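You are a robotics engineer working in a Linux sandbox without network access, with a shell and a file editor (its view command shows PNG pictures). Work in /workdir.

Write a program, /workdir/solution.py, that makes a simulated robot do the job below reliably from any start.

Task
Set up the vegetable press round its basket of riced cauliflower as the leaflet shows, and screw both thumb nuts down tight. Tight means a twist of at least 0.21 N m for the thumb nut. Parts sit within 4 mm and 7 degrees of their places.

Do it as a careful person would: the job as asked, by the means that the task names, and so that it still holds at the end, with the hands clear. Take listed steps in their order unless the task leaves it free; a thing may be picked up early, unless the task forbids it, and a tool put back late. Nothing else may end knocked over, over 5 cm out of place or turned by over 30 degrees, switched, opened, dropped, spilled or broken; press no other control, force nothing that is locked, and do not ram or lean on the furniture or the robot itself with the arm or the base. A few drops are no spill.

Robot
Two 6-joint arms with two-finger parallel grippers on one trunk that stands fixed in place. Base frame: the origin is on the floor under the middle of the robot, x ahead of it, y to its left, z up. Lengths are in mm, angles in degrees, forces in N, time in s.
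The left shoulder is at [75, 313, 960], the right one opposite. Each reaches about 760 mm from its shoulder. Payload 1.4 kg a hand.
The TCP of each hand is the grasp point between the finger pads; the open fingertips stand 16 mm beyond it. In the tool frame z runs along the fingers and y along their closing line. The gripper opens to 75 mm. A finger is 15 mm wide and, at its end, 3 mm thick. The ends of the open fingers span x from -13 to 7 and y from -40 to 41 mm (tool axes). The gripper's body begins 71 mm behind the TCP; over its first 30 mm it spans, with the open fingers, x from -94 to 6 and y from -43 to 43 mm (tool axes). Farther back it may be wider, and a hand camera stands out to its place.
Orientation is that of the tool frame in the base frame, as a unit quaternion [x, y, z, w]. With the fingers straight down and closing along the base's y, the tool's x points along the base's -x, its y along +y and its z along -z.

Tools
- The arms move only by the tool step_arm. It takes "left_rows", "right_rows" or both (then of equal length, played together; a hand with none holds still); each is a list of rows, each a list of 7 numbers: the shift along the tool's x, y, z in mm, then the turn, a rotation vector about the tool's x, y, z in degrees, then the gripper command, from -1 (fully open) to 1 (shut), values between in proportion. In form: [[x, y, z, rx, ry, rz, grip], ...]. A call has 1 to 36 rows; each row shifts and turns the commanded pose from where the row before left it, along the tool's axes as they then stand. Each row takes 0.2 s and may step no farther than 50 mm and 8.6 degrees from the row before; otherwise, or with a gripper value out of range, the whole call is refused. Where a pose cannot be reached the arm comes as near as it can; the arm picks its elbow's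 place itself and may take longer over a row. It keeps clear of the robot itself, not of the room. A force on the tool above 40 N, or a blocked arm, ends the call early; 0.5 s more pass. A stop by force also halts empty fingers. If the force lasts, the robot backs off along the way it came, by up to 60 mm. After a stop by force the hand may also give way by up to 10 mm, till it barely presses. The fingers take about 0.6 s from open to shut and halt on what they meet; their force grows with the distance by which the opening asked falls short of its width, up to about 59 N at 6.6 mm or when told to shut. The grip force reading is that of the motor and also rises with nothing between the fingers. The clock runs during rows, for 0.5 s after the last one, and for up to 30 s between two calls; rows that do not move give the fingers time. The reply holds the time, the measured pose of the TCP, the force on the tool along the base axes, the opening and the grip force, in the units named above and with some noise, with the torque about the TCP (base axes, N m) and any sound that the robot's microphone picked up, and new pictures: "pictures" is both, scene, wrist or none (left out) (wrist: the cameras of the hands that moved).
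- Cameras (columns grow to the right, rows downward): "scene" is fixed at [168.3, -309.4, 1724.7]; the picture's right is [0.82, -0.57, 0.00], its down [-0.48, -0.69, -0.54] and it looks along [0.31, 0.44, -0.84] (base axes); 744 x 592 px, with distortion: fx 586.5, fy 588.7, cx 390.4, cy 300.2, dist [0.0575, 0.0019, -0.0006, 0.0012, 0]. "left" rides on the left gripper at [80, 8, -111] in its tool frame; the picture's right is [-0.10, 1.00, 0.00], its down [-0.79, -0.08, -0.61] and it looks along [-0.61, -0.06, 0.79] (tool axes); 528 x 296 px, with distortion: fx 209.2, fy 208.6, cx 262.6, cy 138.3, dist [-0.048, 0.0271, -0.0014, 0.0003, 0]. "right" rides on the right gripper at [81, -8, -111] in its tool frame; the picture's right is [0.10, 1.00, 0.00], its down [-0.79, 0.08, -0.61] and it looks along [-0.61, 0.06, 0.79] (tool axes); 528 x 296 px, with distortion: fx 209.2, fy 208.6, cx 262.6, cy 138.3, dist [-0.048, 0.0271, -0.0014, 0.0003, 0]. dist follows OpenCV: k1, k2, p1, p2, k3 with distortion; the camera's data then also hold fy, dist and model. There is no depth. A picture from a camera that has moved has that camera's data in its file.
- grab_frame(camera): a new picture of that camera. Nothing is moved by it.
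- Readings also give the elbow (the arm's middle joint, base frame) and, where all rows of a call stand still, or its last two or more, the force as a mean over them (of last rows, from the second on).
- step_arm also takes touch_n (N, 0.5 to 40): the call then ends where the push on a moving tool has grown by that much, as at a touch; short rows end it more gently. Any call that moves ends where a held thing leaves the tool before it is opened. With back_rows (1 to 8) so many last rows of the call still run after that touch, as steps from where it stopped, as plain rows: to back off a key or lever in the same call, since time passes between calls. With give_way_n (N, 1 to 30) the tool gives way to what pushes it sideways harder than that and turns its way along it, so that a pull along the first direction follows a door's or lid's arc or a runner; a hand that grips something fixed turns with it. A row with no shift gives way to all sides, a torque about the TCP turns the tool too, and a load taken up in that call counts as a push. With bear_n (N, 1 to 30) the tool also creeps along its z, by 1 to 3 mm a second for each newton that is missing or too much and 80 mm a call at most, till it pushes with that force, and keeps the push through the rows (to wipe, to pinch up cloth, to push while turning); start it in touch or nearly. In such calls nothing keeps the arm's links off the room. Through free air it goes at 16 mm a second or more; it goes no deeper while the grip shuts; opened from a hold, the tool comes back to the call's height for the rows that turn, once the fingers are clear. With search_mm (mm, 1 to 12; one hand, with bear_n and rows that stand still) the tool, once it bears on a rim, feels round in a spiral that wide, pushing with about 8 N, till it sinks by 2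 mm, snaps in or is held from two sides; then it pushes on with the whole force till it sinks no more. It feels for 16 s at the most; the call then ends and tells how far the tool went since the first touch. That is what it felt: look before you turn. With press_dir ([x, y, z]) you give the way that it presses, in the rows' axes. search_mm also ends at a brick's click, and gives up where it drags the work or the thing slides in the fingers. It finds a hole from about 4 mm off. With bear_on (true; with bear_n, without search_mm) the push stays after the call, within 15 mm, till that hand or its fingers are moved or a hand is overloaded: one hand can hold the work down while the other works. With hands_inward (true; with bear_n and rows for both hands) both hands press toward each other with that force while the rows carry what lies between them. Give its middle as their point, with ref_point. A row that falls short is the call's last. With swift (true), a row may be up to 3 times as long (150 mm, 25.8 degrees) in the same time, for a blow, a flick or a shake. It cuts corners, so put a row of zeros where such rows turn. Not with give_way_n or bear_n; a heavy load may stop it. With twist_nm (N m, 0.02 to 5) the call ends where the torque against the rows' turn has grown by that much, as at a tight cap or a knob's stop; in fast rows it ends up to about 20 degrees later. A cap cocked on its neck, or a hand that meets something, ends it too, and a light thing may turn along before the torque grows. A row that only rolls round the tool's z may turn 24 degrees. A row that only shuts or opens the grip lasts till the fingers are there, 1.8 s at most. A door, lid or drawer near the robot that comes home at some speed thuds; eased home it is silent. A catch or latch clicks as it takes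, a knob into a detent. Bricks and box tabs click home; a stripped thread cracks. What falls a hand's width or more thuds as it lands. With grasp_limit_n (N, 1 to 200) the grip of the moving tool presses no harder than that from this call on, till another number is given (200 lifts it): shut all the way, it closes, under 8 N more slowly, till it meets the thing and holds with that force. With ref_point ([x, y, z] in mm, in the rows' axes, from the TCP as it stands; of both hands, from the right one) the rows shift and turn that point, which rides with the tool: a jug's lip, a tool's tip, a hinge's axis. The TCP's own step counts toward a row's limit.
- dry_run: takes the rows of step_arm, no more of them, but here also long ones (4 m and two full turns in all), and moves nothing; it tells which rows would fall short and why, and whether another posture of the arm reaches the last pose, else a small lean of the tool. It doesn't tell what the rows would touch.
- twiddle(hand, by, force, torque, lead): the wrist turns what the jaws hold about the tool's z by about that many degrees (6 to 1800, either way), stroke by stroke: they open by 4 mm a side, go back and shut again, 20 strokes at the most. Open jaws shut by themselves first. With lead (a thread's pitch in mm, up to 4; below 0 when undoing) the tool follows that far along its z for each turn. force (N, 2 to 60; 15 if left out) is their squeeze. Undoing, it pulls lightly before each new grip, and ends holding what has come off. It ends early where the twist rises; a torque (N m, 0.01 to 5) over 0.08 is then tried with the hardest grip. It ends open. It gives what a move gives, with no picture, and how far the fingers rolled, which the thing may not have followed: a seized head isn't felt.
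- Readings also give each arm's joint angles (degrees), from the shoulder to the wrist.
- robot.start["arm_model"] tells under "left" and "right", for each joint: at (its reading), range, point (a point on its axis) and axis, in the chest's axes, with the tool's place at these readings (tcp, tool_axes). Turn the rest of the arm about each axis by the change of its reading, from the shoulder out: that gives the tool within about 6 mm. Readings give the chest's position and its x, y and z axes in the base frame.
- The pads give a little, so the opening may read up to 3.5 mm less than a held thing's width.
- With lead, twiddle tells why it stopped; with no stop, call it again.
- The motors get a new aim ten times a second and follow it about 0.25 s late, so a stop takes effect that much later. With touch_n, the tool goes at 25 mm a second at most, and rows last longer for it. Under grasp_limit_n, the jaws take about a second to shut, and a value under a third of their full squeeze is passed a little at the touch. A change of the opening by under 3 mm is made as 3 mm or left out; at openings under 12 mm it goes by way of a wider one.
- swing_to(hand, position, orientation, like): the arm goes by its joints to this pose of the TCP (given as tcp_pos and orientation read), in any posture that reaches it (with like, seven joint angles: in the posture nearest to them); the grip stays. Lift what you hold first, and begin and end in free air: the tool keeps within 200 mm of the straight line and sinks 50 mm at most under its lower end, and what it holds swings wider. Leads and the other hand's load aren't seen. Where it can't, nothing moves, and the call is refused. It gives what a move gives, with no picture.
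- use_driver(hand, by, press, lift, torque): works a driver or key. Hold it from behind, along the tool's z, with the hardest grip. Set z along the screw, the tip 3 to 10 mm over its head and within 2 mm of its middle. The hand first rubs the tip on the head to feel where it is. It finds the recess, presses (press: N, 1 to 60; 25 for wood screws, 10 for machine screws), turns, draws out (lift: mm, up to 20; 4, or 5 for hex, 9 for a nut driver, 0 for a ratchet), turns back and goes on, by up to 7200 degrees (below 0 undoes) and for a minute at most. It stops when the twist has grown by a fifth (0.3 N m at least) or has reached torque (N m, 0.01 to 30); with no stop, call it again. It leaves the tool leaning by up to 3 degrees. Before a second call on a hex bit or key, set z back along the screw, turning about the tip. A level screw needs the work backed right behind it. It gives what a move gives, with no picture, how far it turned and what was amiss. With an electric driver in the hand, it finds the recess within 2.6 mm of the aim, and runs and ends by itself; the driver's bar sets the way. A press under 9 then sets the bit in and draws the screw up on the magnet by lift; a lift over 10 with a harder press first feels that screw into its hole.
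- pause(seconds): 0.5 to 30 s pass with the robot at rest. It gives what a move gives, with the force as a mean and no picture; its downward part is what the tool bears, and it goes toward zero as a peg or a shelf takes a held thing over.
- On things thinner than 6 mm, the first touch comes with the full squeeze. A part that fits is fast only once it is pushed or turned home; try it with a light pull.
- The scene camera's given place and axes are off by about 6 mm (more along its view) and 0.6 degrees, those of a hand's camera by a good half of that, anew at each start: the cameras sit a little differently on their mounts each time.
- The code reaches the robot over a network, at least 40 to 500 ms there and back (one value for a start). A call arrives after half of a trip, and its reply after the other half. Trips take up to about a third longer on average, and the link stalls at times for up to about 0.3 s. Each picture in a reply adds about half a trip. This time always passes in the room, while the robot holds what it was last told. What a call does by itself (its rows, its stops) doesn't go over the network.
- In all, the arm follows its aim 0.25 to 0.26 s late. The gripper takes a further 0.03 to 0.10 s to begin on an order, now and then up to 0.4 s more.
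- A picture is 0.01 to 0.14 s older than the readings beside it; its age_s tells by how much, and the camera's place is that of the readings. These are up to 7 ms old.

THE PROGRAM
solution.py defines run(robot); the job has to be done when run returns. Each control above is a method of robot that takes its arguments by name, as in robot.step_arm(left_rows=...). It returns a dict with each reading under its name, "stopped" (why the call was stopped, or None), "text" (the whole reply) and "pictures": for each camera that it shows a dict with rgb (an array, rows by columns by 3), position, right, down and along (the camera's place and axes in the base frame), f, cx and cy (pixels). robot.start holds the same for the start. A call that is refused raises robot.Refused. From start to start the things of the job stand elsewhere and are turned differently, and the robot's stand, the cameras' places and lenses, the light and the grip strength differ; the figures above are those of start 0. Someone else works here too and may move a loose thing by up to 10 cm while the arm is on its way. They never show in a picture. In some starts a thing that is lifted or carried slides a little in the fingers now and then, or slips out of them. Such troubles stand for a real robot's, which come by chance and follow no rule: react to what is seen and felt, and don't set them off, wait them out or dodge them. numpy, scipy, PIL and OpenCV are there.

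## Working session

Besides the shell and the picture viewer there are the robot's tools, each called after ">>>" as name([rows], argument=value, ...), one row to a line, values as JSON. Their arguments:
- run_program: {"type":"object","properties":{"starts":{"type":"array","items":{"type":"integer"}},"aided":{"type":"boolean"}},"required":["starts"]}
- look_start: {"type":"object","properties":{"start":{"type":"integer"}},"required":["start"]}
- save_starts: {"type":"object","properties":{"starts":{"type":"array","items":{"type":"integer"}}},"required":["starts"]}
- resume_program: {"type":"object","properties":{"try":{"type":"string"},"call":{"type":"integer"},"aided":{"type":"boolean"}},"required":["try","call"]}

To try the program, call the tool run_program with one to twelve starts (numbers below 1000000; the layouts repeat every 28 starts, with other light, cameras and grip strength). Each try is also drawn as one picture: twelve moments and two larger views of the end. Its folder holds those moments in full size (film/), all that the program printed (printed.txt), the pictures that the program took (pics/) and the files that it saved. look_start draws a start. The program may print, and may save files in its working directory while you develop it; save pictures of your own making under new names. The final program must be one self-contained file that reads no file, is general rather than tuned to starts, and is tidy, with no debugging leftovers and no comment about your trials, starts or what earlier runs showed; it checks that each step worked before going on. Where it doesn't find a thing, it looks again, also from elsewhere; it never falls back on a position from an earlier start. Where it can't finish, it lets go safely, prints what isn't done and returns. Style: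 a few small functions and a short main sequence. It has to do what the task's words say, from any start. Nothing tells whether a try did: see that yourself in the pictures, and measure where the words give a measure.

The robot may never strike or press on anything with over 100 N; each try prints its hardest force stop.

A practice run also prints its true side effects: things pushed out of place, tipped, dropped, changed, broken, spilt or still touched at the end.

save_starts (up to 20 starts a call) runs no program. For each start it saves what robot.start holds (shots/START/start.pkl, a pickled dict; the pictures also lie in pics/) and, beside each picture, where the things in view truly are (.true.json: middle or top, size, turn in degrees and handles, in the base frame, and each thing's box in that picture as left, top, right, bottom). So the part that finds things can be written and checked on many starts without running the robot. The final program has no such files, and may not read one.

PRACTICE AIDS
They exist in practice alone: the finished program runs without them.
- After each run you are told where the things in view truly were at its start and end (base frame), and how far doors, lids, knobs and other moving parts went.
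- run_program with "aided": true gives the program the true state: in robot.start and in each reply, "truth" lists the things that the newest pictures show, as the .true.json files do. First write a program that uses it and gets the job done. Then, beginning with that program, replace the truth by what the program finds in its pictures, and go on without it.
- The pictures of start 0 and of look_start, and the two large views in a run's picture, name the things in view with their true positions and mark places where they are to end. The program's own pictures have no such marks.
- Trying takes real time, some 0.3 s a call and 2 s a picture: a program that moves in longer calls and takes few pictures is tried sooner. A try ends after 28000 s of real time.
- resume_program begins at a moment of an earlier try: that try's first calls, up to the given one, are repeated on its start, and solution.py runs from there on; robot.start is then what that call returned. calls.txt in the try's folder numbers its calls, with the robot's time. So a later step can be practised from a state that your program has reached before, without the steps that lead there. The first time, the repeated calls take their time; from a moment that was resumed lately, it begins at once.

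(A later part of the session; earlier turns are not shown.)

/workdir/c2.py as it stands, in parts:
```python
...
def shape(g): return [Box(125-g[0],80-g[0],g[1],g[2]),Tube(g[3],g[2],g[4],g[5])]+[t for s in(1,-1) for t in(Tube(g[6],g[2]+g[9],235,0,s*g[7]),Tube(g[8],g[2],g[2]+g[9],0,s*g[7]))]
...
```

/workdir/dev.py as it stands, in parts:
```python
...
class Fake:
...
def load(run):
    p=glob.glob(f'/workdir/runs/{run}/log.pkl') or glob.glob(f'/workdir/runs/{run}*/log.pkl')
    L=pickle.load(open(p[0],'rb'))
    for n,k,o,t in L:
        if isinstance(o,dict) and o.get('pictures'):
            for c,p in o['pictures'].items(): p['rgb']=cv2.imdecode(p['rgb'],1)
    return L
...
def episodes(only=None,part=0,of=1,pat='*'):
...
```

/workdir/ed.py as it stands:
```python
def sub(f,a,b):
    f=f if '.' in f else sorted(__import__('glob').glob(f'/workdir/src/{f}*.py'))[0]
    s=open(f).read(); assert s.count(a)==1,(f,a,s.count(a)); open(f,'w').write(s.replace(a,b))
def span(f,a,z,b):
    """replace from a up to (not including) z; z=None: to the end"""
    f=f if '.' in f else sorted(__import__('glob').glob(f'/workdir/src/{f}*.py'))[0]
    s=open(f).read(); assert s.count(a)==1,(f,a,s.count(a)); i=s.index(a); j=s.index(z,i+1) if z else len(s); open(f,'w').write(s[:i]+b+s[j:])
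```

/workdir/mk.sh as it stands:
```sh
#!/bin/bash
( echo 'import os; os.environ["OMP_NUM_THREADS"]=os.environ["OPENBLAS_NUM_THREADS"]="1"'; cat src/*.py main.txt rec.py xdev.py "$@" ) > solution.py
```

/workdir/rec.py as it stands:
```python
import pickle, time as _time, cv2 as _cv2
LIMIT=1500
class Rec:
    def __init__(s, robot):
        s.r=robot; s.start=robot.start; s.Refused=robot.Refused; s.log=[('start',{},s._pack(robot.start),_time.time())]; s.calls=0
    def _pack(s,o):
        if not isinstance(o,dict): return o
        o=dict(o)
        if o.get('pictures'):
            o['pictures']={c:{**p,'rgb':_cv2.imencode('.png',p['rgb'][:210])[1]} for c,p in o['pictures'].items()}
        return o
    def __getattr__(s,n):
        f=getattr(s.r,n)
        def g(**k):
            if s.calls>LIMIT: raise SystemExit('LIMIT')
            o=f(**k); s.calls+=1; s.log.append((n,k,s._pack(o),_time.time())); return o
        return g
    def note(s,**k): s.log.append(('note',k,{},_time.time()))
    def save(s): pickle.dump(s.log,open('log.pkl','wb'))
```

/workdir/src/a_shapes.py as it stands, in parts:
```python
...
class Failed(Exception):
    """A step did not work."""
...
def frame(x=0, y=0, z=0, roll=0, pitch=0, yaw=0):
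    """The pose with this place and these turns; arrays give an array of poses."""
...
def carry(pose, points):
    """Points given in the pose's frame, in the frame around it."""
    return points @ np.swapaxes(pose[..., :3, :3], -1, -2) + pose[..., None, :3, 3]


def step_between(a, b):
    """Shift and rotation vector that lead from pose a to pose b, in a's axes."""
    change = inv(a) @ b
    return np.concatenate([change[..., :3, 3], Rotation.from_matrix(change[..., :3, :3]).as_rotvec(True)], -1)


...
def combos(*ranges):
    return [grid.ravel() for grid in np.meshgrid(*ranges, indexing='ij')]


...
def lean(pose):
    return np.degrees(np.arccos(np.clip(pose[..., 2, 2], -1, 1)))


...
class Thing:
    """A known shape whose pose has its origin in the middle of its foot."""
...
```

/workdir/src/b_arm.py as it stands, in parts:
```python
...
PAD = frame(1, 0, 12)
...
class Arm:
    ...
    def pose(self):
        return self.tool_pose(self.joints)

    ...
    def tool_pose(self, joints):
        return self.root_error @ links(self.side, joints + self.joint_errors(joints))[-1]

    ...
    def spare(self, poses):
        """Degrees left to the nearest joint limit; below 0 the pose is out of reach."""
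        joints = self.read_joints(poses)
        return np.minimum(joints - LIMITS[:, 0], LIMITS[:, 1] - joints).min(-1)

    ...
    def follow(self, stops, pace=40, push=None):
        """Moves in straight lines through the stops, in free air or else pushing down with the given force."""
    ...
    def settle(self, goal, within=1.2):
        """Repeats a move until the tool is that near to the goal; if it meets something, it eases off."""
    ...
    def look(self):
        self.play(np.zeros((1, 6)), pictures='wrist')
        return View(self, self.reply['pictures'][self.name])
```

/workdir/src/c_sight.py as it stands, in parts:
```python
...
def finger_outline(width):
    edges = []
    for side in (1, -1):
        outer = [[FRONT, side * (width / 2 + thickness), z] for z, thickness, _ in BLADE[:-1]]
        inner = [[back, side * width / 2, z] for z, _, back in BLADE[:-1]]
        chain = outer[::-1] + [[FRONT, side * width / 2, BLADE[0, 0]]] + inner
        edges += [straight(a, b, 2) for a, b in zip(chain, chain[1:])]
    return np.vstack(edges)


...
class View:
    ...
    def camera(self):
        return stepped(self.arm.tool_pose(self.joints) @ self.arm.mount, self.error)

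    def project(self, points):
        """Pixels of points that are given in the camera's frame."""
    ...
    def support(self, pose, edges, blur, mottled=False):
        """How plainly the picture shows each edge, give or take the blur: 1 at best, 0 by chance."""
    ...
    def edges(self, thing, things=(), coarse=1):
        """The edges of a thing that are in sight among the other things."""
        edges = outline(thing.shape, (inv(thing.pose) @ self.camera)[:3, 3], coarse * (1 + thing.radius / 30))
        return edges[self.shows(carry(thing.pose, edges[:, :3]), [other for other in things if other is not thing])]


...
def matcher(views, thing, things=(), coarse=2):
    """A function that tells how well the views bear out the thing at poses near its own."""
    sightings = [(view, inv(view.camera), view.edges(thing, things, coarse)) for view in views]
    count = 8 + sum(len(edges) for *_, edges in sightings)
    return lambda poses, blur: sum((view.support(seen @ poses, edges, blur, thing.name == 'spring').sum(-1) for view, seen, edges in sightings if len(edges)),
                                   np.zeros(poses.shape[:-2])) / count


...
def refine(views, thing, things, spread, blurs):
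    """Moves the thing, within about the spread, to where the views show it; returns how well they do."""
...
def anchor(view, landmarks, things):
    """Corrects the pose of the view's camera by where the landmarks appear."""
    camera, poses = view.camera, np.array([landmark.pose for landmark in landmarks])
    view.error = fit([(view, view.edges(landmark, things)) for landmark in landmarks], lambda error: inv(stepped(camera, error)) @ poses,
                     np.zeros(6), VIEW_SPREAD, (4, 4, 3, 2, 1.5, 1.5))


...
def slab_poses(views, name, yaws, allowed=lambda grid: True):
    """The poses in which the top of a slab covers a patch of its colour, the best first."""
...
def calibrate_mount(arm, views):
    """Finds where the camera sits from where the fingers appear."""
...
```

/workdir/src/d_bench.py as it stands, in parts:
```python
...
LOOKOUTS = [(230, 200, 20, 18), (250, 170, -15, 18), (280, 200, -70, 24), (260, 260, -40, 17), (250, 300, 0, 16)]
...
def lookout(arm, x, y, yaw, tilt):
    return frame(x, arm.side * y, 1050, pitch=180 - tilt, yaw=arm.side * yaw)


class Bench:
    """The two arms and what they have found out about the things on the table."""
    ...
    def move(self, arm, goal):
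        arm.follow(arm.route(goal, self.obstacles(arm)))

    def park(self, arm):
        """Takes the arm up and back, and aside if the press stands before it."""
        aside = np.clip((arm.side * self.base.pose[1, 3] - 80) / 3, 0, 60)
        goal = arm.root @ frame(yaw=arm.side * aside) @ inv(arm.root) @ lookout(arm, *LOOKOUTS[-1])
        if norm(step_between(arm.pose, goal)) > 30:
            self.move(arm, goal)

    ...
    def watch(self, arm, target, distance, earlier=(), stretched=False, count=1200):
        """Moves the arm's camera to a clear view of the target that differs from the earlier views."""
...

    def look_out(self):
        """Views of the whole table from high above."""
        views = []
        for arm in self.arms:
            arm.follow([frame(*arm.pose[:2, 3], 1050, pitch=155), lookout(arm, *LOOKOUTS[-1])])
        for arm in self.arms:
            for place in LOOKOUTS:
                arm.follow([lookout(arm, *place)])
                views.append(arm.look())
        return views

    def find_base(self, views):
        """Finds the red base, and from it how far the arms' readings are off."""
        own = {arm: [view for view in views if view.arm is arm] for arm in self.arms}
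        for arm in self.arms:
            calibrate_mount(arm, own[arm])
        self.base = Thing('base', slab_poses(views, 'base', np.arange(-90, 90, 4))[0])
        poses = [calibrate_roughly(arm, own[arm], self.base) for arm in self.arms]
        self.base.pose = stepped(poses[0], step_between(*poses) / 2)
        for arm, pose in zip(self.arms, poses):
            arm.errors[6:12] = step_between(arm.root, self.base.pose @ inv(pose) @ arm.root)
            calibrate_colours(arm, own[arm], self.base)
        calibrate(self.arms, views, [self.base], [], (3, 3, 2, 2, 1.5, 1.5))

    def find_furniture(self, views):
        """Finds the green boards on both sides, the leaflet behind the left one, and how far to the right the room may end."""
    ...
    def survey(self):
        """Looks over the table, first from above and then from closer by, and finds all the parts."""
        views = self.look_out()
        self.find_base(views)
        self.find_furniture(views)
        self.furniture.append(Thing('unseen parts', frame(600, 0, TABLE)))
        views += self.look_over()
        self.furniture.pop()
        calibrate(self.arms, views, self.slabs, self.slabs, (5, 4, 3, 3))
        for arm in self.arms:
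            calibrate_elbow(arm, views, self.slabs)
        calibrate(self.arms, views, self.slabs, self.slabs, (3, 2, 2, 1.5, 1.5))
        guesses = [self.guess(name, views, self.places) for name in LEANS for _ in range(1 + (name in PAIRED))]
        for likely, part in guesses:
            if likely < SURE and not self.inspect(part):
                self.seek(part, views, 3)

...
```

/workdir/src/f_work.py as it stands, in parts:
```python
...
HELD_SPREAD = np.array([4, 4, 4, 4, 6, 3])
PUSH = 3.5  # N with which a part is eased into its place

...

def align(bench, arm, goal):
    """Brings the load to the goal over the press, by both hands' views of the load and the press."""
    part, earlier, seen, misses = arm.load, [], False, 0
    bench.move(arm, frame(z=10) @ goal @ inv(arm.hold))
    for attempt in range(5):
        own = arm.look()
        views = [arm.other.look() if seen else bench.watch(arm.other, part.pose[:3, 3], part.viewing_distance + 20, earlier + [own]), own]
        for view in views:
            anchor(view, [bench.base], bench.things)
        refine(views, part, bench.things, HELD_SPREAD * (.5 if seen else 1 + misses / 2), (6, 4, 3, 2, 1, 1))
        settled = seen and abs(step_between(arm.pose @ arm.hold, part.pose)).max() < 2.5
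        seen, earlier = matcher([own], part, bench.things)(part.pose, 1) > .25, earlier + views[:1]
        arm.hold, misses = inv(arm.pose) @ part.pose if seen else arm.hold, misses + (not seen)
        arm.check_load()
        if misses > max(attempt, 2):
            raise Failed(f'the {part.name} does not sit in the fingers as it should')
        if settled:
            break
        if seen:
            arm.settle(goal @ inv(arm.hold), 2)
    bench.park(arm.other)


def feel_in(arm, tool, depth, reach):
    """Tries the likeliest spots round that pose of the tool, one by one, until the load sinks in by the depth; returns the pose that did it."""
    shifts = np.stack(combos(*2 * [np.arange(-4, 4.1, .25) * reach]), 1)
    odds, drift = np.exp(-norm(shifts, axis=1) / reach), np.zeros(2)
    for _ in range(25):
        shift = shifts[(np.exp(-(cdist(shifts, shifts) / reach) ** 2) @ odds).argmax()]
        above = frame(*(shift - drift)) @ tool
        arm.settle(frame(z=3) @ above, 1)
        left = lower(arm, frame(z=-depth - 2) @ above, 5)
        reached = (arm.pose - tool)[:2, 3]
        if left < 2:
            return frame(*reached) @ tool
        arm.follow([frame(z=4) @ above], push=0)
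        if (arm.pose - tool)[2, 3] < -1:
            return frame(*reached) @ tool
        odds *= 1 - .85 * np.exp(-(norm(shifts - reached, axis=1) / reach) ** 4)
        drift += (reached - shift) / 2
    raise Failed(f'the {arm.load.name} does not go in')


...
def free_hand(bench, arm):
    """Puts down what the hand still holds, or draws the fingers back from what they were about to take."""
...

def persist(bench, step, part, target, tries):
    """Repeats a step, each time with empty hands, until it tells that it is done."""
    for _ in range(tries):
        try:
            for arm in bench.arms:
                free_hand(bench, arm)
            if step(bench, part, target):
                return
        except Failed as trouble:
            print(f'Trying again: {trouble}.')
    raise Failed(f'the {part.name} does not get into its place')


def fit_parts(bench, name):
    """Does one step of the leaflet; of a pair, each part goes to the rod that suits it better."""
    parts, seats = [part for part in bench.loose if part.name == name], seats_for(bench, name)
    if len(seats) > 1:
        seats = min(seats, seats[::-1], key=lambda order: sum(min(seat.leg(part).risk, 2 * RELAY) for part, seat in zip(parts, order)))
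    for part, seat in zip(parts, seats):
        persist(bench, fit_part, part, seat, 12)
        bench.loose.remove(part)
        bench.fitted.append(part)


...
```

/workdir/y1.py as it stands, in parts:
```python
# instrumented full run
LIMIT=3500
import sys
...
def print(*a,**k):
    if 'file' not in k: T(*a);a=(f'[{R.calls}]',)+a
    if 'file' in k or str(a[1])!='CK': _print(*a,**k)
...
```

View /workdir/v/a.png

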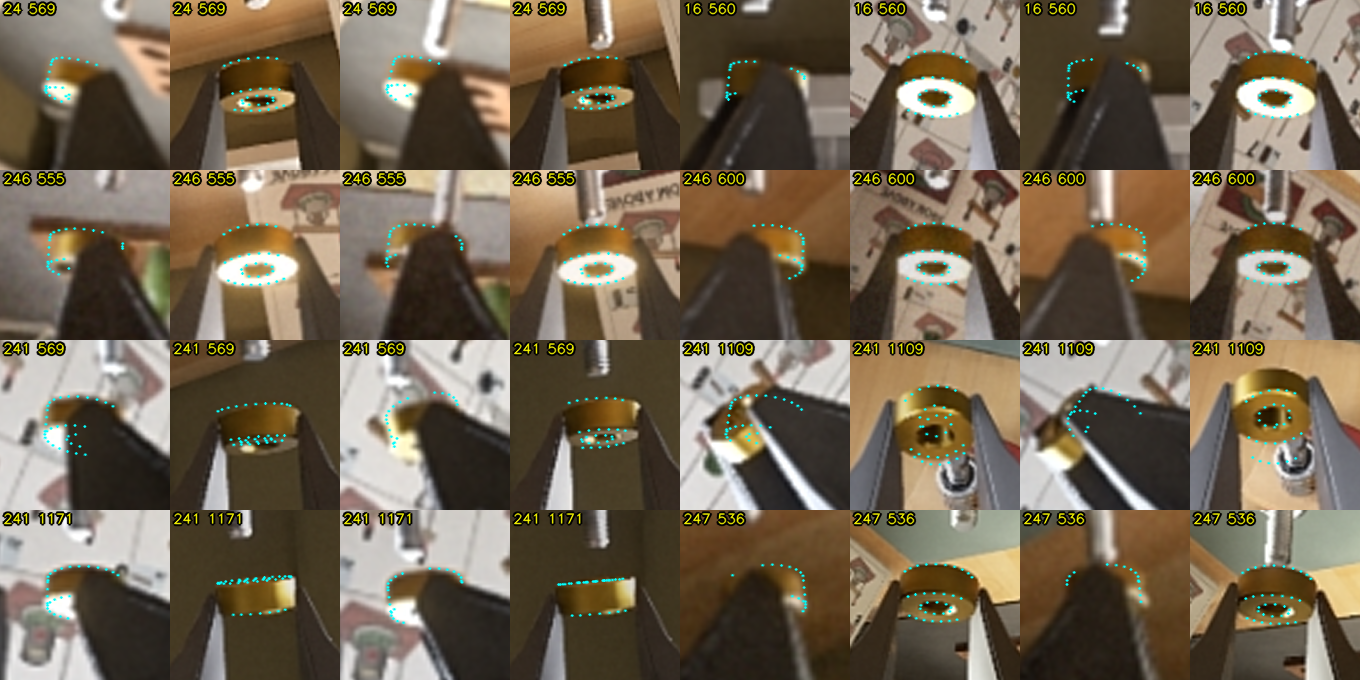

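```bash
cd /workdir && cat > /tmp/e.py <<'E'
from ed import *
span('f','def align(','def feel_in', '''def weigh_slips(views, arm, hold, things):
    """How well the views bear out each of the slips of a load from that hold; the last view is the arm's own."""
    tool, scores = views[-1].camera @ inv(arm.mount), np.zeros(SLIPS.shape[:2])
    for poses, score in zip(tool @ SLIPS @ hold, scores):
        part = Thing(arm.load.name, poses[len(poses) // 2])
        for view in views:
            if len(edges := view.edges(part, things)):
                pixels = view.project(carry(inv(view.camera) @ part.pose, edges[:, :3]))
                weights = 1 / np.exp(-(cdist(pixels, pixels) / 2) ** 2).sum(1)
                score += view.support(inv(view.camera) @ poses, edges, 1, part.name == 'spring') @ weights / (8 + weights.sum())
    return scores


def align(bench, arm, goal):
    """Brings the load to the goal over the press, by both hands' views of the load and the press."""
    part, planned, earlier, scores = arm.load, arm.hold, [], None
    bench.move(arm, frame(z=10) @ goal @ inv(planned))
    for attempt in range(4):
        own = arm.look()
        earlier.append(bench.watch(arm.other, part.pose[:3, 3], part.viewing_distance + 20, earlier[-1:] + [own, own]))
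        views = [earlier[-1], own]
        for view in views:
            anchor(view, [bench.base], bench.things)
        latest = weigh_slips(views, arm, planned, bench.things) - SLIP_DOUBTS
        scores = (scores + latest) / 2 if attempt else latest
        slip = SLIPS.reshape(-1, 4, 4)[scores.argmax()]
        if lean(slip) > 25:
            if attempt:
                raise Failed(f'the {part.name} has turned in the fingers')
            continue
        part.pose = own.camera @ inv(arm.mount) @ slip @ planned
        refine(views, part, bench.things, HELD_SPREAD * min(part.size / 70, 1), (3, 2, 1))
        change, arm.hold = step_between(arm.pose @ arm.hold, part.pose), inv(arm.pose) @ part.pose
        if attempt and norm(change * [1, 1, 1, .5, .5, 0]) < 2.5:
            break
        arm.settle(goal @ inv(arm.hold), 2)
    bench.park(arm.other)


''')
sub('f','''PUSH = 3.5''','''# The ways in which a part can turn and slide between the pads, and how unlikely each one is.
TURNS, SLIDES = np.r_[-90:-30:10, -30:31:3, 40:91:10][:, None], combos(range(-12, 13), 0, range(-12, 13))
SLIPS = PAD @ frame(*SLIDES, pitch=TURNS) @ inv(PAD)
SLIP_DOUBTS = .045 * np.log1p((norm(SLIDES, axis=0) / 2.5) ** 2 + (TURNS / 6) ** 2)
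PUSH = 3.5''')
sub('f','''        arm.follow([frame(z=4) @ above], push=0)
        if (arm.pose - tool)[2, 3] < -1:
            return frame(*reached) @ tool
''','''        for rise in (4, 7):
            arm.follow([frame(z=rise) @ above], push=0)
            if (arm.pose - tool)[2, 3] > -1:
                break
        else:
            return frame(*reached) @ tool  # the load is caught
''')
E
python3 /tmp/e.py
cat > h8.py <<'E'
from dev import *
from collections import defaultdict
D=defaultdict(list)
for run,call,n,hold,T,pairs in episodes(None,int(sys.argv[1]),2):
    H=[];t=time.time()
    for k,(P,V) in enumerate(pairs[:2]):
        a=V[-1].arm;a.load=p=Thing(n,P);s=weigh_slips(V,a,hold,T)-SLIP_DOUBTS;S=(S+s)/2 if k else s
        slip=SLIPS.reshape(-1,4,4)[S.argmax()];p.pose=q=V[-1].camera@inv(a.mount)@slip@hold
        m=refine(V,p,T,HELD_SPREAD*min(p.size/70,1),(3,2,1));H.append(inv(a.tool_pose(V[-1].joints))@p.pose)
    w=[1,1,1,.5,.5,0];old=matcher(V,Thing(n,P),T)(P,1);D[n].append((norm(step_between(H[0],H[-1])*w),norm(step_between(P,p.pose)*w),norm(step_between(q,p.pose)*w),m-old,time.time()-t))
    if p.size>25 and D[n][-1][1]>2.5: print(run,call,n,step_between(P,p.pose),round(m,2),round(old,2))
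for n,d in D.items(): print(n,len(d),np.mean(d,0),np.max(d,0)[:3])
E
python3 h8.py 0 > o0.txt & python3 h8.py 1; wait; cat o0.txt
```

```text
drip pan 12 [ 1.23  0.09  1.01 -0.    1.85] [2.05 0.14 2.07]
drain grid 12 [ 1.28  0.17  1.47 -0.    1.96] [2.16 1.59 2.57]
basket 12 [ 1.28  0.16  1.48 -0.    1.86] [1.84 1.28 4.93]
press plate 12 [0.95 0.07 0.74 0.   1.21] [2.55 0.22 1.46]
pusher block 12 [0.82 0.62 1.17 0.03 0.95] [1.93 2.22 3.91]
cross bar 10 [0.59 0.23 1.24 0.   0.92] [1.35 1.08 2.07]
spring 20 [ 1.75  2.46  0.64 -0.01  0.87] [5.57 5.58 1.19]
collar 18 [1.22 1.49 0.31 0.   0.6 ] [2.68 7.03 0.58]
thumb nut 16 [1.58 1.94 0.72 0.01 0.9 ] [3.26 8.6  2.2 ]
drip pan 11 [ 1.5   0.54  1.49 -0.01  1.75] [2.91 2.24 4.37]
drain grid 11 [1.   0.24 1.47 0.   1.99] [2.5  1.2  2.93]
basket 11 [ 1.37  0.23  1.96 -0.    1.96] [3.11 0.9  2.65]
press plate 11 [0.83 0.05 1.18 0.   1.23] [1.72 0.14 3.45]
pusher block 11 [1.   0.12 1.06 0.   0.98] [2.28 0.31 1.47]
cross bar 11 [ 0.5   0.15  1.06 -0.    0.94] [1.51 1.03 3.07]
spring 21 [ 1.52  2.16  0.67 -0.    0.82] [5.97 7.23 1.53]
collar 22 [ 1.63  3.38  0.31 -0.01  0.58] [ 9.78 13.3   0.88]
thumb nut 20 [3.89 3.76 0.63 0.01 0.85] [54.96 35.53  0.98]
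```

```bash
cd /workdir && grep -h "Trying again" runs/0{27,28,30,32,33}*/trace.txt | sed 's/^[^ ]* //' | sort | uniq -c | sort -rn; grep -B3 "slipped" runs/0*/trace.txt | sed 's/  */ /g' | cut -c6-130
```

```text
     17 Trying again: the collar is not to be found.
     13 Trying again: neither hand can take the thumb nut to its place.
     12 Trying again: no free way for the right arm.
     10 Trying again: the fingers have not got hold of the collar.
      8 Trying again: the right hand finds no place to look from.
      7 Trying again: the spring is not to be found.
      7 Trying again: the fingers do not get round the spring.
      6 Trying again: the spring is no longer where it was.
      6 Trying again: neither hand can take the cross bar to its place.
      5 Trying again: the fingers have not got hold of the cross bar.
      5 Trying again: the fingers do not get round the collar.
      5 Trying again: the cross bar is no longer where it was.
      5 Trying again: no free way for the left arm.
      3 Trying again: the thumb nut is no longer where it was.
      3 Trying again: the fingers have not got hold of the basket.
      2 Trying again: the spring does not sit in the fingers as it should.
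      2 Trying again: the press plate has slipped out of the fingers.
      2 Trying again: the fingers do not get round the basket.
      2 Trying again: the cross bar has slipped out of the fingers.
      2 Trying again: the collar is no longer where it was.
      1 Trying again: the thumb nut does not sit in the fingers as it should.
      1 Trying again: the pusher block cannot be made out in the fingers.
      1 Trying again: the fingers do not get round the press plate.
      1 Trying again: the fingers do not get round the cross bar.
      1 Trying again: the drain grid has slipped out of the fingers.
      1 Trying again: the collar has slipped out of the fingers.
027_start6/trace.txt-[178] refine take 0.7 [0.71 0.65 0.67] d [ 0.1 -0.1 -0.6] [-0.4 -0. -0. ] lean 0.6
027_start6/trace.txt-[196] width 3.2 [-0.4 0. -0.7]
027_start6/trace.txt-[197] ! ['heard: thud', 'stopped in row 10 (left hand): the held thing left the tool; the commanded pose
027_start6/trace.txt:[197] Trying again: the drain grid has slipped out of the fingers.

027_start6/trace.txt-[322] refine take 0.56 [0.53 0.5 0.56] d [1. 0.5 0. ] [ 0.2 0.3 -0. ] lean 0.2
027_start6/trace.txt-[329] width 21.1 [-0.6 0. -0.6]
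027_start6/trace.txt-[330] ! ['stopped in row 5 (right hand): the held thing left the tool; the commanded pose is now the mea
027_start6/trace.txt:[330] Trying again: the press plate has slipped out of the fingers.

027_start6/trace.txt-[337] take press plate left tilt 25 [ 293. -120. 765.] 2
027_start6/trace.txt-[341] refine take 0.53 [0.48 0. 0.55] d [2.2 0.2 0.5] [ 1.7 -0.6 -0.1] lean 0.4
027_start6/trace.txt-[353] ! ['stopped in row 4 (left hand): the held thing left the tool; the commanded pose is now the meas
027_start6/trace.txt:[353] Trying again: the press plate has slipped out of the fingers.

028_start15/trace.txt-[318] refine take 0.7 [0.6 0.73 0.63] d [-0.2 0.7 -0.2] [-0.2 -0.3 0.3] lean 0.6
028_start15/trace.txt-[328] width 35.5 [-0.2 0. -0.1]
028_start15/trace.txt-[329] ! ['stopped in row 4 (left hand): the held thing left the tool; the commanded pose is now the mea
028_start15/trace.txt:[329] Trying again: the cross bar has slipped out of the fingers.

032_start231/trace.txt-[618] refine take 0.47 [0.45 0.39 0.45] d [-0. 0.4 -0.1] [-0.6 1.2 0. ] lean 28.2 err [-0.1 0.4 0.1] [
032_start231/trace.txt-[625] width 21.2 [-0.8 0. 2.7]
032_start231/trace.txt-[626] ! ['stopped in row 6 (left hand): the held thing left the tool; the commanded pose is now the me
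032_start231/trace.txt:[626] Trying again: the collar has slipped out of the fingers.

032_start246/trace.txt-[281] refine take 0.58 [0.6 0.49 0.56] d [-0.1 0.9 1. ] [1.4 0.1 0.1] lean 0.2 err [-0.4 -0.3 0.3] [0.
032_start246/trace.txt-[288] width 35.5 [ 1. 0. -0.1]
032_start246/trace.txt-[289] ! ['heard: thud', 'stopped in row 6 (right hand): the held thing left the tool; the commanded po
032_start246/trace.txt:[289] Trying again: the cross bar has slipped out of the fingers.
```

```bash
cd /workdir && cat > /tmp/e.py <<'E'
from ed import *
span('d','    def look_out(self)','    def find_base','''    def look_out(self, turn):
        """Views of the whole table from high above, with the hands turned outwards by that much."""
        views = []
        for arm in self.arms:
            for place in LOOKOUTS:
                arm.follow([lookout(arm, *np.add(place, [0, 2 * turn, turn, 0]))])
                views.append(arm.look())
        return views

    def find_slabs(self):
        """Looks from high above, from elsewhere if need be, until the base and the boards are found; returns the views."""
        views = []
        for arm in self.arms:
            arm.follow([frame(*arm.pose[:2, 3], 1050, pitch=155), lookout(arm, *LOOKOUTS[-1])])
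        for turn in (0, 12, 24):
            views += self.look_out(turn)
            with suppress(Failed):
                self.find_base(views)
                self.find_furniture(views)
                return views
        raise Failed('the base and the boards are not all to be seen')

''')
sub('d','''        views = self.look_out()
        self.find_base(views)
        self.find_furniture(views)
''','''        views = self.find_slabs()
''')
sub('d','''        for arm in self.arms:
            calibrate_mount(arm, own[arm])''','''        for arm in self.arms:
            arm.errors[:] = 0
            calibrate_mount(arm, own[arm])''')
sub('d','''        for side in (1, -1):
            poses = slab_poses(''','''        self.boards = []
        for side in (1, -1):
            poses = slab_poses(''')
span('f','def persist(','def fit_parts','''def persist(bench, step, part, target, tries):
    """Repeats a step, each time with empty hands, until it tells that it is done or keeps failing in the same way."""
    troubles = []
    for _ in range(tries):
        try:
            for arm in bench.arms:
                free_hand(bench, arm)
            if step(bench, part, target):
                return
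        except Failed as trouble:
            troubles.append(str(trouble))
            if troubles.count(str(trouble)) > 5:
                raise
            print(f'Trying again: {trouble}.')
    raise Failed(f'the {part.name} does not get into its place')


''')
E
python3 /tmp/e.py; cat > t0.py <<'E'
from dev import *
b=Bench(Fake(0))
for t in (0,12,24): print([round(b.arms[0].spare(lookout(b.arms[0],*np.add(p,[0,2*t,t,0])))) for p in LOOKOUTS])
E
python3 t0.py; sed -i 's/^LIMIT=3500/LIMIT=2200/' y1.py; ./mk.sh y1.py; for r in runs/03[23]*; do echo -n "$(tail -1 $r/trace.txt | cut -c1-14) "; done
```

```text
[4, 11, 11, 8, 8]
[1, 10, 12, 8, 8]
[0, 8, 13, 9, 8]
[1136] done [1044] done [1314] done [719] Not done [975] done [968] done [2123] Not don [1008] done [1039] done [732] Not done [73] Not done: [1062] done 
```

>>> run_program(starts=[281,283,285,286,288,290,294,298])

```text
start 281: the program ran to its end; ended at 1718 s after 1075 calls; force stops 0; side effects: none; picture: runs/034_start281/film.png
truly, at the start (base frame, mm): press base middle [387.0, 136.0, 857.0], turned -163.0 degrees; drip pan middle [418.0, 478.0, 760.0], turned -83.0 degrees; drain grid middle [197.0, 507.0, 760.0], turned 146.0 degrees; press basket middle [521.0, -193.0, 785.0], turned -73.0 degrees; press plate middle [351.0, -166.0, 765.0], turned -84.0 degrees; pusher block middle [247.0, 306.0, 778.0], turned -83.0 degrees; cross bar middle [383.0, -334.0, 755.0], turned -88.0 degrees; spring middle [459.0, 305.0, 766.0], turned 94.0 degrees; spring collar middle [394.0, 299.0, 752.0], turned 45.0 degrees; spring middle [642.0, -45.0, 758.0], turned 20.0 degrees; spring collar middle [435.0, -22.0, 750.0], turned 90.0 degrees; thumb nut middle [327.0, 311.0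, 758.0], turned -83.0 degrees; thumb nut middle [269.0, -48.0, 758.0], turned 10.0 degrees; parts board middle [345.0, 414.0, 751.0], turned -83.0 degrees; parts board middle [416.0, -165.0, 751.0], turned -84.0 degrees; press leaflet middle [620.0, 486.0, 873.0], turned -82.0 degrees
truly, at the end (base frame, mm): press base middle [387.0, 136.0, 857.0], turned -163.0 degrees; drip pan middle [386.0, 136.0, 782.0], turned -43.0 degrees; drain grid middle [385.0, 135.0, 785.0], turned 36.0 degrees; press basket middle [384.0, 134.0, 816.0], turned -48.0 degrees; press plate middle [386.0, 134.0, 846.0], turned -78.0 degrees; pusher block middle [386.0, 134.0, 869.0], turned -46.0 degrees; cross bar middle [387.0, 137.0, 908.0], turned 17.0 degrees; spring middle [478.0, 163.0, 934.0], turned 154.0 degrees; spring collar middle [477.0, 163.0, 956.0], turned 47.0 degrees; spring middle [295.0, 108.0, 935.0], turned 51.0 degrees; spring collar middle [295.0, 108.0, 957.0], turned 54.0 degrees; thumb nut middle [478.0, 163.0, 971.0], turned 46.0 degrees; thumb nut middle [296.0, 109.0, 972.0], turned -65.0 degrees; parts board middle [345.0, 414.0, 751.0], turned -83.0 degrees; parts board middle [416.0, -165.0, 751.0], turned -84.0 degrees; press leaflet middle [620.0, 486.0, 873.0], turned -82.0 degrees
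[1074] done

start 283: the program ran to its end; ended at 1963 s after 1198 calls; force stops 0; side effects: none; picture: runs/034_start283/film.png
truly, at the start (base frame, mm): press base middle [438.0, 98.0, 857.0], turned 154.0 degrees; drip pan middle [530.0, 450.0, 760.0], turned -93.0 degrees; drain grid middle [357.0, 532.0, 760.0], turned -63.0 degrees; press basket middle [638.0, -182.0, 777.0], turned -145.0 degrees; press plate middle [353.0, -182.0, 765.0], turned -93.0 degrees; pusher block middle [316.0, 395.0, 778.0], turned 91.0 degrees; cross bar middle [432.0, -315.0, 757.0], turned -89.0 degrees; spring middle [546.0, 271.0, 766.0], turned 24.0 degrees; spring collar middle [487.0, 297.0, 752.0], turned -93.0 degrees; spring middle [602.0, -70.0, 758.0], turned -103.0 degrees; spring collar middle [305.0, -58.0, 752.0], turned 142.0 degrees; thumb nut middle [442.0, 238.0, 756.0], turned -126.0 degrees; thumb nut middle [352.0, -69.0, 758.0], turned -176.0 degrees; parts board middle [418.0, -190.0, 751.0], turned -93.0 degrees; parts board middle [447.0, 399.0, 751.0], turned -93.0 degrees
truly, at the end (base frame, mm): press base middle [438.0, 98.0, 857.0], turned 154.0 degrees; drip pan middle [438.0, 98.0, 782.0], turned -71.0 degrees; drain grid middle [439.0, 99.0, 785.0], turned -123.0 degrees; press basket middle [439.0, 100.0, 816.0], turned -129.0 degrees; press plate middle [440.0, 100.0, 846.0], turned -118.0 degrees; pusher block middle [440.0, 100.0, 869.0], turned 57.0 degrees; cross bar middle [439.0, 97.0, 908.0], turned 154.0 degrees; spring middle [524.0, 56.0, 935.0], turned 35.0 degrees; spring collar middle [524.0, 56.0, 957.0], turned -54.0 degrees; spring middle [354.0, 140.0, 934.0], turned -87.0 degrees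; spring collar middle [353.0, 140.0, 957.0], turned -177.0 degrees; thumb nut middle [523.0, 56.0, 972.0], turned 6.0 degrees; thumb nut middle [353.0, 140.0, 972.0], turned -39.0 degrees; parts board middle [418.0, -190.0, 751.0], turned -93.0 degrees; parts board middle [447.0, 399.0, 751.0], turned -93.0 degrees
[341] Trying again: the cross bar is no longer where it was.
[1197] done

start 285: the program ran to its end; ended at 1647 s after 931 calls; force stops 0; side effects: none; picture: runs/034_start285/film.png
truly, at the start (base frame, mm): press base middle [362.0, -34.0, 857.0], turned -94.0 degrees; drip pan middle [447.0, 318.0, 760.0], turned -92.0 degrees; drain grid middle [251.0, 399.0, 760.0], turned -36.0 degrees; press basket middle [577.0, -295.0, 777.0], turned 143.0 degrees; press plate middle [274.0, -315.0, 765.0], turned -92.0 degrees; pusher block middle [416.0, 188.0, 778.0], turned -26.0 degrees; cross bar middle [294.0, -445.0, 757.0], turned 9.0 degrees; spring middle [478.0, 208.0, 766.0], turned 79.0 degrees; spring collar middle [432.0, 120.0, 749.0], turned 68.0 degrees; spring middle [428.0, -233.0, 766.0], turned 44.0 degrees; spring collar middle [277.0, -199.0, 752.0], turned 122.0 degrees; thumb nut middle [330.0, 168.0, 758.0], turned -92.0 degrees; thumb nut middle [213.0, -158.0, 756.0], turned -176.0 degrees; parts board middle [339.0, -323.0, 751.0], turned -92.0 degrees; parts board middle [364.0, 267.0, 751.0], turned -92.0 degrees; press leaflet middle [644.0, 305.0, 873.0], turned -93.0 degrees
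truly, at the end (base frame, mm): press base middle [362.0, -34.0, 857.0], turned -94.0 degrees; drip pan middle [362.0, -34.0, 782.0], turned 136.0 degrees; drain grid middle [363.0, -34.0, 785.0], turned -74.0 degrees; press basket middle [364.0, -33.0, 816.0], turned -175.0 degrees; press plate middle [364.0, -34.0, 846.0], turned -20.0 degrees; pusher block middle [364.0, -34.0, 869.0], turned 52.0 degrees; cross bar middle [363.0, -34.0, 908.0], turned 86.0 degrees; spring middle [368.0, 61.0, 935.0], turned 101.0 degrees; spring collar middle [369.0, 61.0, 957.0], turned 93.0 degrees; spring middle [356.0, -129.0, 935.0], turned 40.0 degrees; spring collar middle [357.0, -129.0, 957.0], turned 23.0 degrees; thumb nut middle [356.0, -129.0, 972.0], turned -150.0 degrees; thumb nut middle [368.0, 61.0, 972.0], turned -31.0 degrees; parts board middle [339.0, -323.0, 751.0], turned -92.0 degrees; parts board middle [364.0, 267.0, 751.0], turned -92.0 degrees; press leaflet middle [644.0, 305.0, 873.0], turned -93.0 degrees
[930] done

start 286: the program ran to its end; ended at 1603 s after 990 calls; force stops 0; side effects: none; picture: runs/034_start286/film.png
truly, at the start (base frame, mm): press base middle [391.0, 107.0, 857.0], turned -81.0 degrees; drip pan middle [426.0, 460.0, 760.0], turned -87.0 degrees; drain grid middle [215.0, 468.0, 760.0], turned 38.0 degrees; press basket middle [611.0, -138.0, 777.0], turned -46.0 degrees; press plate middle [315.0, -186.0, 765.0], turned -87.0 degrees; pusher block middle [197.0, 312.0, 778.0], turned -27.0 degrees; cross bar middle [467.0, -354.0, 754.0], turned 163.0 degrees; spring middle [468.0, 277.0, 766.0], turned -110.0 degrees; spring collar middle [413.0, 294.0, 752.0], turned 107.0 degrees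; spring middle [463.0, -206.0, 766.0], turned 91.0 degrees; spring collar middle [432.0, -86.0, 752.0], turned -33.0 degrees; thumb nut middle [357.0, 303.0, 758.0], turned 119.0 degrees; thumb nut middle [361.0, -74.0, 758.0], turned 11.0 degrees; parts board middle [349.0, 400.0, 751.0], turned -87.0 degrees; parts board middle [380.0, -187.0, 751.0], turned -87.0 degrees; press leaflet middle [633.0, 401.0, 873.0], turned -86.0 degrees
truly, at the end (base frame, mm): press base middle [391.0, 107.0, 857.0], turned -81.0 degrees; drip pan middle [390.0, 107.0, 782.0], turned 92.0 degrees; drain grid middle [389.0, 107.0, 785.0], turned -18.0 degrees; press basket middle [390.0, 106.0, 816.0], turned -19.0 degrees; press plate middle [391.0, 107.0, 846.0], turned -150.0 degrees; pusher block middle [391.0, 107.0, 869.0], turned -176.0 degrees; cross bar middle [391.0, 106.0, 908.0], turned -81.0 degrees; spring middle [378.0, 200.0, 935.0], turned -76.0 degrees; spring collar middle [377.0, 200.0, 957.0], turned 79.0 degrees; spring middle [405.0, 14.0, 934.0], turned 65.0 degrees; spring collar middle [405.0, 13.0, 957.0], turned -105.0 degrees; thumb nut middle [377.0, 200.0, 972.0], turned 169.0 degrees; thumb nut middle [405.0, 13.0, 972.0], turned 97.0 degrees; parts board middle [349.0, 400.0, 751.0], turned -87.0 degrees; parts board middle [380.0, -187.0, 751.0], turned -87.0 degrees; press leaflet middle [633.0, 401.0, 873.0], turned -86.0 degrees
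[989] done

start 288: the program ran to its end; ended at 1858 s after 1026 calls; force stops 0; side effects: none; picture: runs/034_start288/film.png
truly, at the start (base frame, mm): press base middle [399.0, 101.0, 857.0], turned -165.0 degrees; drip pan middle [526.0, 430.0, 760.0], turned -96.0 degrees; drain grid middle [324.0, 460.0, 760.0], turned -167.0 degrees; press basket middle [459.0, -207.0, 785.0], turned -94.0 degrees; press plate middle [310.0, -196.0, 765.0], turned -94.0 degrees; pusher block middle [338.0, 324.0, 778.0], turned 69.0 degrees; cross bar middle [396.0, -337.0, 757.0], turned -36.0 degrees; spring middle [545.0, 308.0, 766.0], turned 103.0 degrees; spring collar middle [475.0, 279.0, 752.0], turned -96.0 degrees; spring middle [627.0, -167.0, 758.0], turned -6.0 degrees; spring collar middle [427.0, -109.0, 752.0], turned -94.0 degrees; thumb nut middle [421.0, 258.0, 758.0], turned -124.0 degrees; thumb nut middle [314.0, -106.0, 758.0], turned -118.0 degrees; parts board middle [374.0, -206.0, 751.0], turned -94.0 degrees; parts board middle [440.0, 384.0, 751.0], turned -96.0 degrees; press leaflet middle [714.0, 332.0, 873.0], turned -96.0 degrees
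truly, at the end (base frame, mm): press base middle [399.0, 101.0, 857.0], turned -165.0 degrees; drip pan middle [398.0, 101.0, 782.0], turned -31.0 degrees; drain grid middle [398.0, 100.0, 785.0], turned -116.0 degrees; press basket middle [399.0, 100.0, 816.0], turned -120.0 degrees; press plate middle [398.0, 101.0, 846.0], turned -111.0 degrees; pusher block middle [399.0, 100.0, 869.0], turned 60.0 degrees; cross bar middle [400.0, 101.0, 908.0], turned 14.0 degrees; spring middle [492.0, 124.0, 935.0], turned 55.0 degrees; spring collar middle [491.0, 125.0, 957.0], turned -28.0 degrees; spring middle [308.0, 78.0, 934.0], turned 31.0 degrees; spring collar middle [308.0, 77.0, 957.0], turned -90.0 degrees; thumb nut middle [491.0, 125.0, 972.0], turned -152.0 degrees; thumb nut middle [307.0, 77.0, 972.0], turned -49.0 degrees; parts board middle [374.0, -206.0, 751.0], turned -94.0 degrees; parts board middle [440.0, 384.0, 751.0], turned -96.0 degrees
[1025] done

start 290: the program ran to its end; ended at 2046 s after 969 calls; force stops 0; side effects: none; picture: runs/034_start290/film.png
truly, at the start (base frame, mm): press base middle [328.0, 186.0, 857.0], turned 167.0 degrees; drip pan middle [391.0, 536.0, 760.0], turned -85.0 degrees; drain grid middle [181.0, 504.0, 760.0], turned -116.0 degrees; press basket middle [500.0, -183.0, 785.0], turned 128.0 degrees; press plate middle [304.0, -137.0, 765.0], turned -88.0 degrees; pusher block middle [215.0, 370.0, 778.0], turned -85.0 degrees; cross bar middle [293.0, -235.0, 757.0], turned -3.0 degrees; spring middle [447.0, 357.0, 766.0], turned 77.0 degrees; spring collar middle [388.0, 385.0, 752.0], turned 134.0 degrees; spring middle [620.0, -47.0, 758.0], turned -124.0 degrees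; spring collar middle [297.0, -13.0, 752.0], turned 30.0 degrees; thumb nut middle [309.0, 349.0, 758.0], turned 125.0 degrees; thumb nut middle [215.0, -15.0, 758.0], turned -162.0 degrees; parts board middle [369.0, -140.0, 751.0], turned -88.0 degrees; parts board middle [316.0, 474.0, 751.0], turned -85.0 degrees
truly, at the end (base frame, mm): press base middle [328.0, 186.0, 857.0], turned 167.0 degrees; drip pan middle [327.0, 187.0, 782.0], turned 145.0 degrees; drain grid middle [328.0, 185.0, 786.0], turned -134.0 degrees; press basket middle [328.0, 186.0, 817.0], turned -90.0 degrees; press plate middle [328.0, 185.0, 847.0], turned -114.0 degrees; pusher block middle [328.0, 186.0, 870.0], turned -33.0 degrees; cross bar middle [328.0, 187.0, 911.0], turned -13.0 degrees; spring middle [447.0, 357.0, 766.0], turned 77.0 degrees; spring collar middle [388.0, 385.0, 752.0], turned 134.0 degrees; spring middle [234.0, 209.0, 930.0], turned 72.0 degrees; spring collar middle [297.0, -13.0, 752.0], turned 30.0 degrees; thumb nut middle [309.0, 349.0, 758.0], turned 125.0 degrees; thumb nut middle [215.0, -15.0, 758.0], turned -162.0 degrees; parts board middle [316.0, 474.0, 751.0], turned -85.0 degrees; parts board middle [369.0, -140.0, 751.0], turned -88.0 degrees
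[274] Trying again: the cross bar has slipped out of the fingers.
[346] Trying again: the left hand finds no place to look from.
[370] Trying again: the left hand finds no place to look from.
[401] Trying again: the left hand finds no place to look from.
[429] Trying again: the left hand finds no place to look from.
[457] Trying again: the left hand finds no place to look from.
[484] Trying again: the spring has slipped out of the fingers.
[652] Trying again: the spring is not to be found.
[730] Trying again: the spring is not to be found.
[806] Trying again: the spring is not to be found.
[892] Trying again: the spring is not to be found.
[968] Trying again: the spring is not to be found.
[968] Not done: the spring does not get into its place.

start 294: the program ran to its end; ended at 1921 s after 1056 calls; force stops 0; side effects: none; picture: runs/034_start294/film.png
truly, at the start (base frame, mm): press base middle [472.0, 165.0, 857.0], turned 7.0 degrees; drip pan middle [528.0, 492.0, 760.0], turned -90.0 degrees; drain grid middle [333.0, 552.0, 760.0], turned -23.0 degrees; press basket middle [617.0, -139.0, 785.0], turned -79.0 degrees; press plate middle [400.0, -147.0, 765.0], turned -89.0 degrees; pusher block middle [340.0, 374.0, 778.0], turned -130.0 degrees; cross bar middle [447.0, -309.0, 755.0], turned -35.0 degrees; spring middle [587.0, 331.0, 766.0], turned -158.0 degrees; spring collar middle [476.0, 331.0, 752.0], turned 35.0 degrees; spring middle [544.0, -26.0, 766.0], turned -74.0 degrees; spring collar middle [342.0, -32.0, 752.0], turned -120.0 degrees; thumb nut middle [419.0, 337.0, 758.0], turned -90.0 degrees; thumb nut middle [401.0, -45.0, 758.0], turned -88.0 degrees; parts board middle [466.0, -150.0, 751.0],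 turned -89.0 degrees; parts board middle [448.0, 437.0, 751.0], turned -90.0 degrees
truly, at the end (base frame, mm): press base middle [472.0, 165.0, 857.0], turned 7.0 degrees; drip pan middle [472.0, 167.0, 782.0], turned -36.0 degrees; drain grid middle [473.0, 168.0, 786.0], turned 9.0 degrees; press basket middle [473.0, 168.0, 817.0], turned -40.0 degrees; press plate middle [506.0, 360.0, 770.0], turned -100.0 degrees; pusher block middle [468.0, 162.0, 861.0], turned 32.0 degrees; cross bar middle [447.0, -309.0, 755.0], turned -35.0 degrees; spring middle [587.0, 331.0, 766.0], turned -158.0 degrees; spring collar middle [476.0, 331.0, 752.0], turned 34.0 degrees; spring middle [544.0, -26.0, 766.0], turned -74.0 degrees; spring collar middle [342.0, -32.0, 752.0], turned -120.0 degrees; thumb nut middle [419.0, 337.0, 758.0], turned -90.0 degrees; thumb nut middle [401.0, -45.0, 758.0], turned -88.0 degrees; parts board middle [449.0, 437.0, 751.0], turned -90.0 degrees; parts board middle [466.0, -150.0, 751.0], turned -89.0 degrees
[507] Trying again: the pusher block does not go in.
[651] Trying again: the pusher block is not to be found.
[728] Trying again: the pusher block is not to be found.
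[805] Trying again: the pusher block is not to be found.
[882] Trying again: the pusher block is not to be found.
[964] Trying again: the pusher block is not to be found.
[970] Trying again: the right hand finds no place to look from.
[1055] Not done: the pusher block is not to be found.

start 298: the program ran to its end; ended at 1780 s after 1125 calls; force stops 0; side effects: none; picture: runs/034_start298/film.png
truly, at the start (base frame, mm): press base middle [457.0, 143.0, 857.0], turned -89.0 degrees; drip pan middle [508.0, 493.0, 760.0], turned -89.0 degrees; drain grid middle [323.0, 529.0, 760.0], turned 22.0 degrees; press basket middle [643.0, -66.0, 777.0], turned 39.0 degrees; press plate middle [370.0, -148.0, 765.0], turned -89.0 degrees; pusher block middle [325.0, 407.0, 778.0], turned 130.0 degrees; cross bar middle [596.0, -321.0, 749.0], turned 30.0 degrees; spring middle [561.0, 276.0, 748.0], turned -88.0 degrees; spring collar middle [489.0, 294.0, 749.0], turned 159.0 degrees; spring middle [565.0, -162.0, 766.0], turned -105.0 degrees; spring collar middle [459.0, -27.0, 752.0], turned 149.0 degrees; thumb nut middle [406.0, 282.0, 756.0], turned 1.0 degrees; thumb nut middle [409.0, -25.0, 758.0], turned -177.0 degrees; parts board middle [435.0, -153.0, 751.0], turned -89.0 degrees
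truly, at the end (base frame, mm): press base middle [457.0, 143.0, 857.0], turned -89.0 degrees; drip pan middle [456.0, 142.0, 782.0], turned 75.0 degrees; drain grid middle [457.0, 143.0, 785.0], turned -90.0 degrees; press basket middle [457.0, 144.0, 816.0], turned 52.0 degrees; press plate middle [457.0, 143.0, 846.0], turned -22.0 degrees; pusher block middle [457.0, 143.0, 869.0], turned 33.0 degrees; cross bar middle [458.0, 143.0, 908.0], turned -90.0 degrees; spring middle [456.0, 237.0, 935.0], turned -49.0 degrees; spring collar middle [455.0, 238.0, 957.0], turned 176.0 degrees; spring middle [458.0, 47.0, 934.0], turned -142.0 degrees; spring collar middle [458.0, 48.0, 957.0], turned 99.0 degrees; thumb nut middle [456.0, 238.0, 972.0], turned -33.0 degrees; thumb nut middle [458.0, 48.0, 972.0], turned -34.0 degrees; parts board middle [429.0, 437.0, 751.0], turned -89.0 degrees; parts board middle [434.0, -153.0, 751.0], turned -89.0 degrees
[1124] done
```

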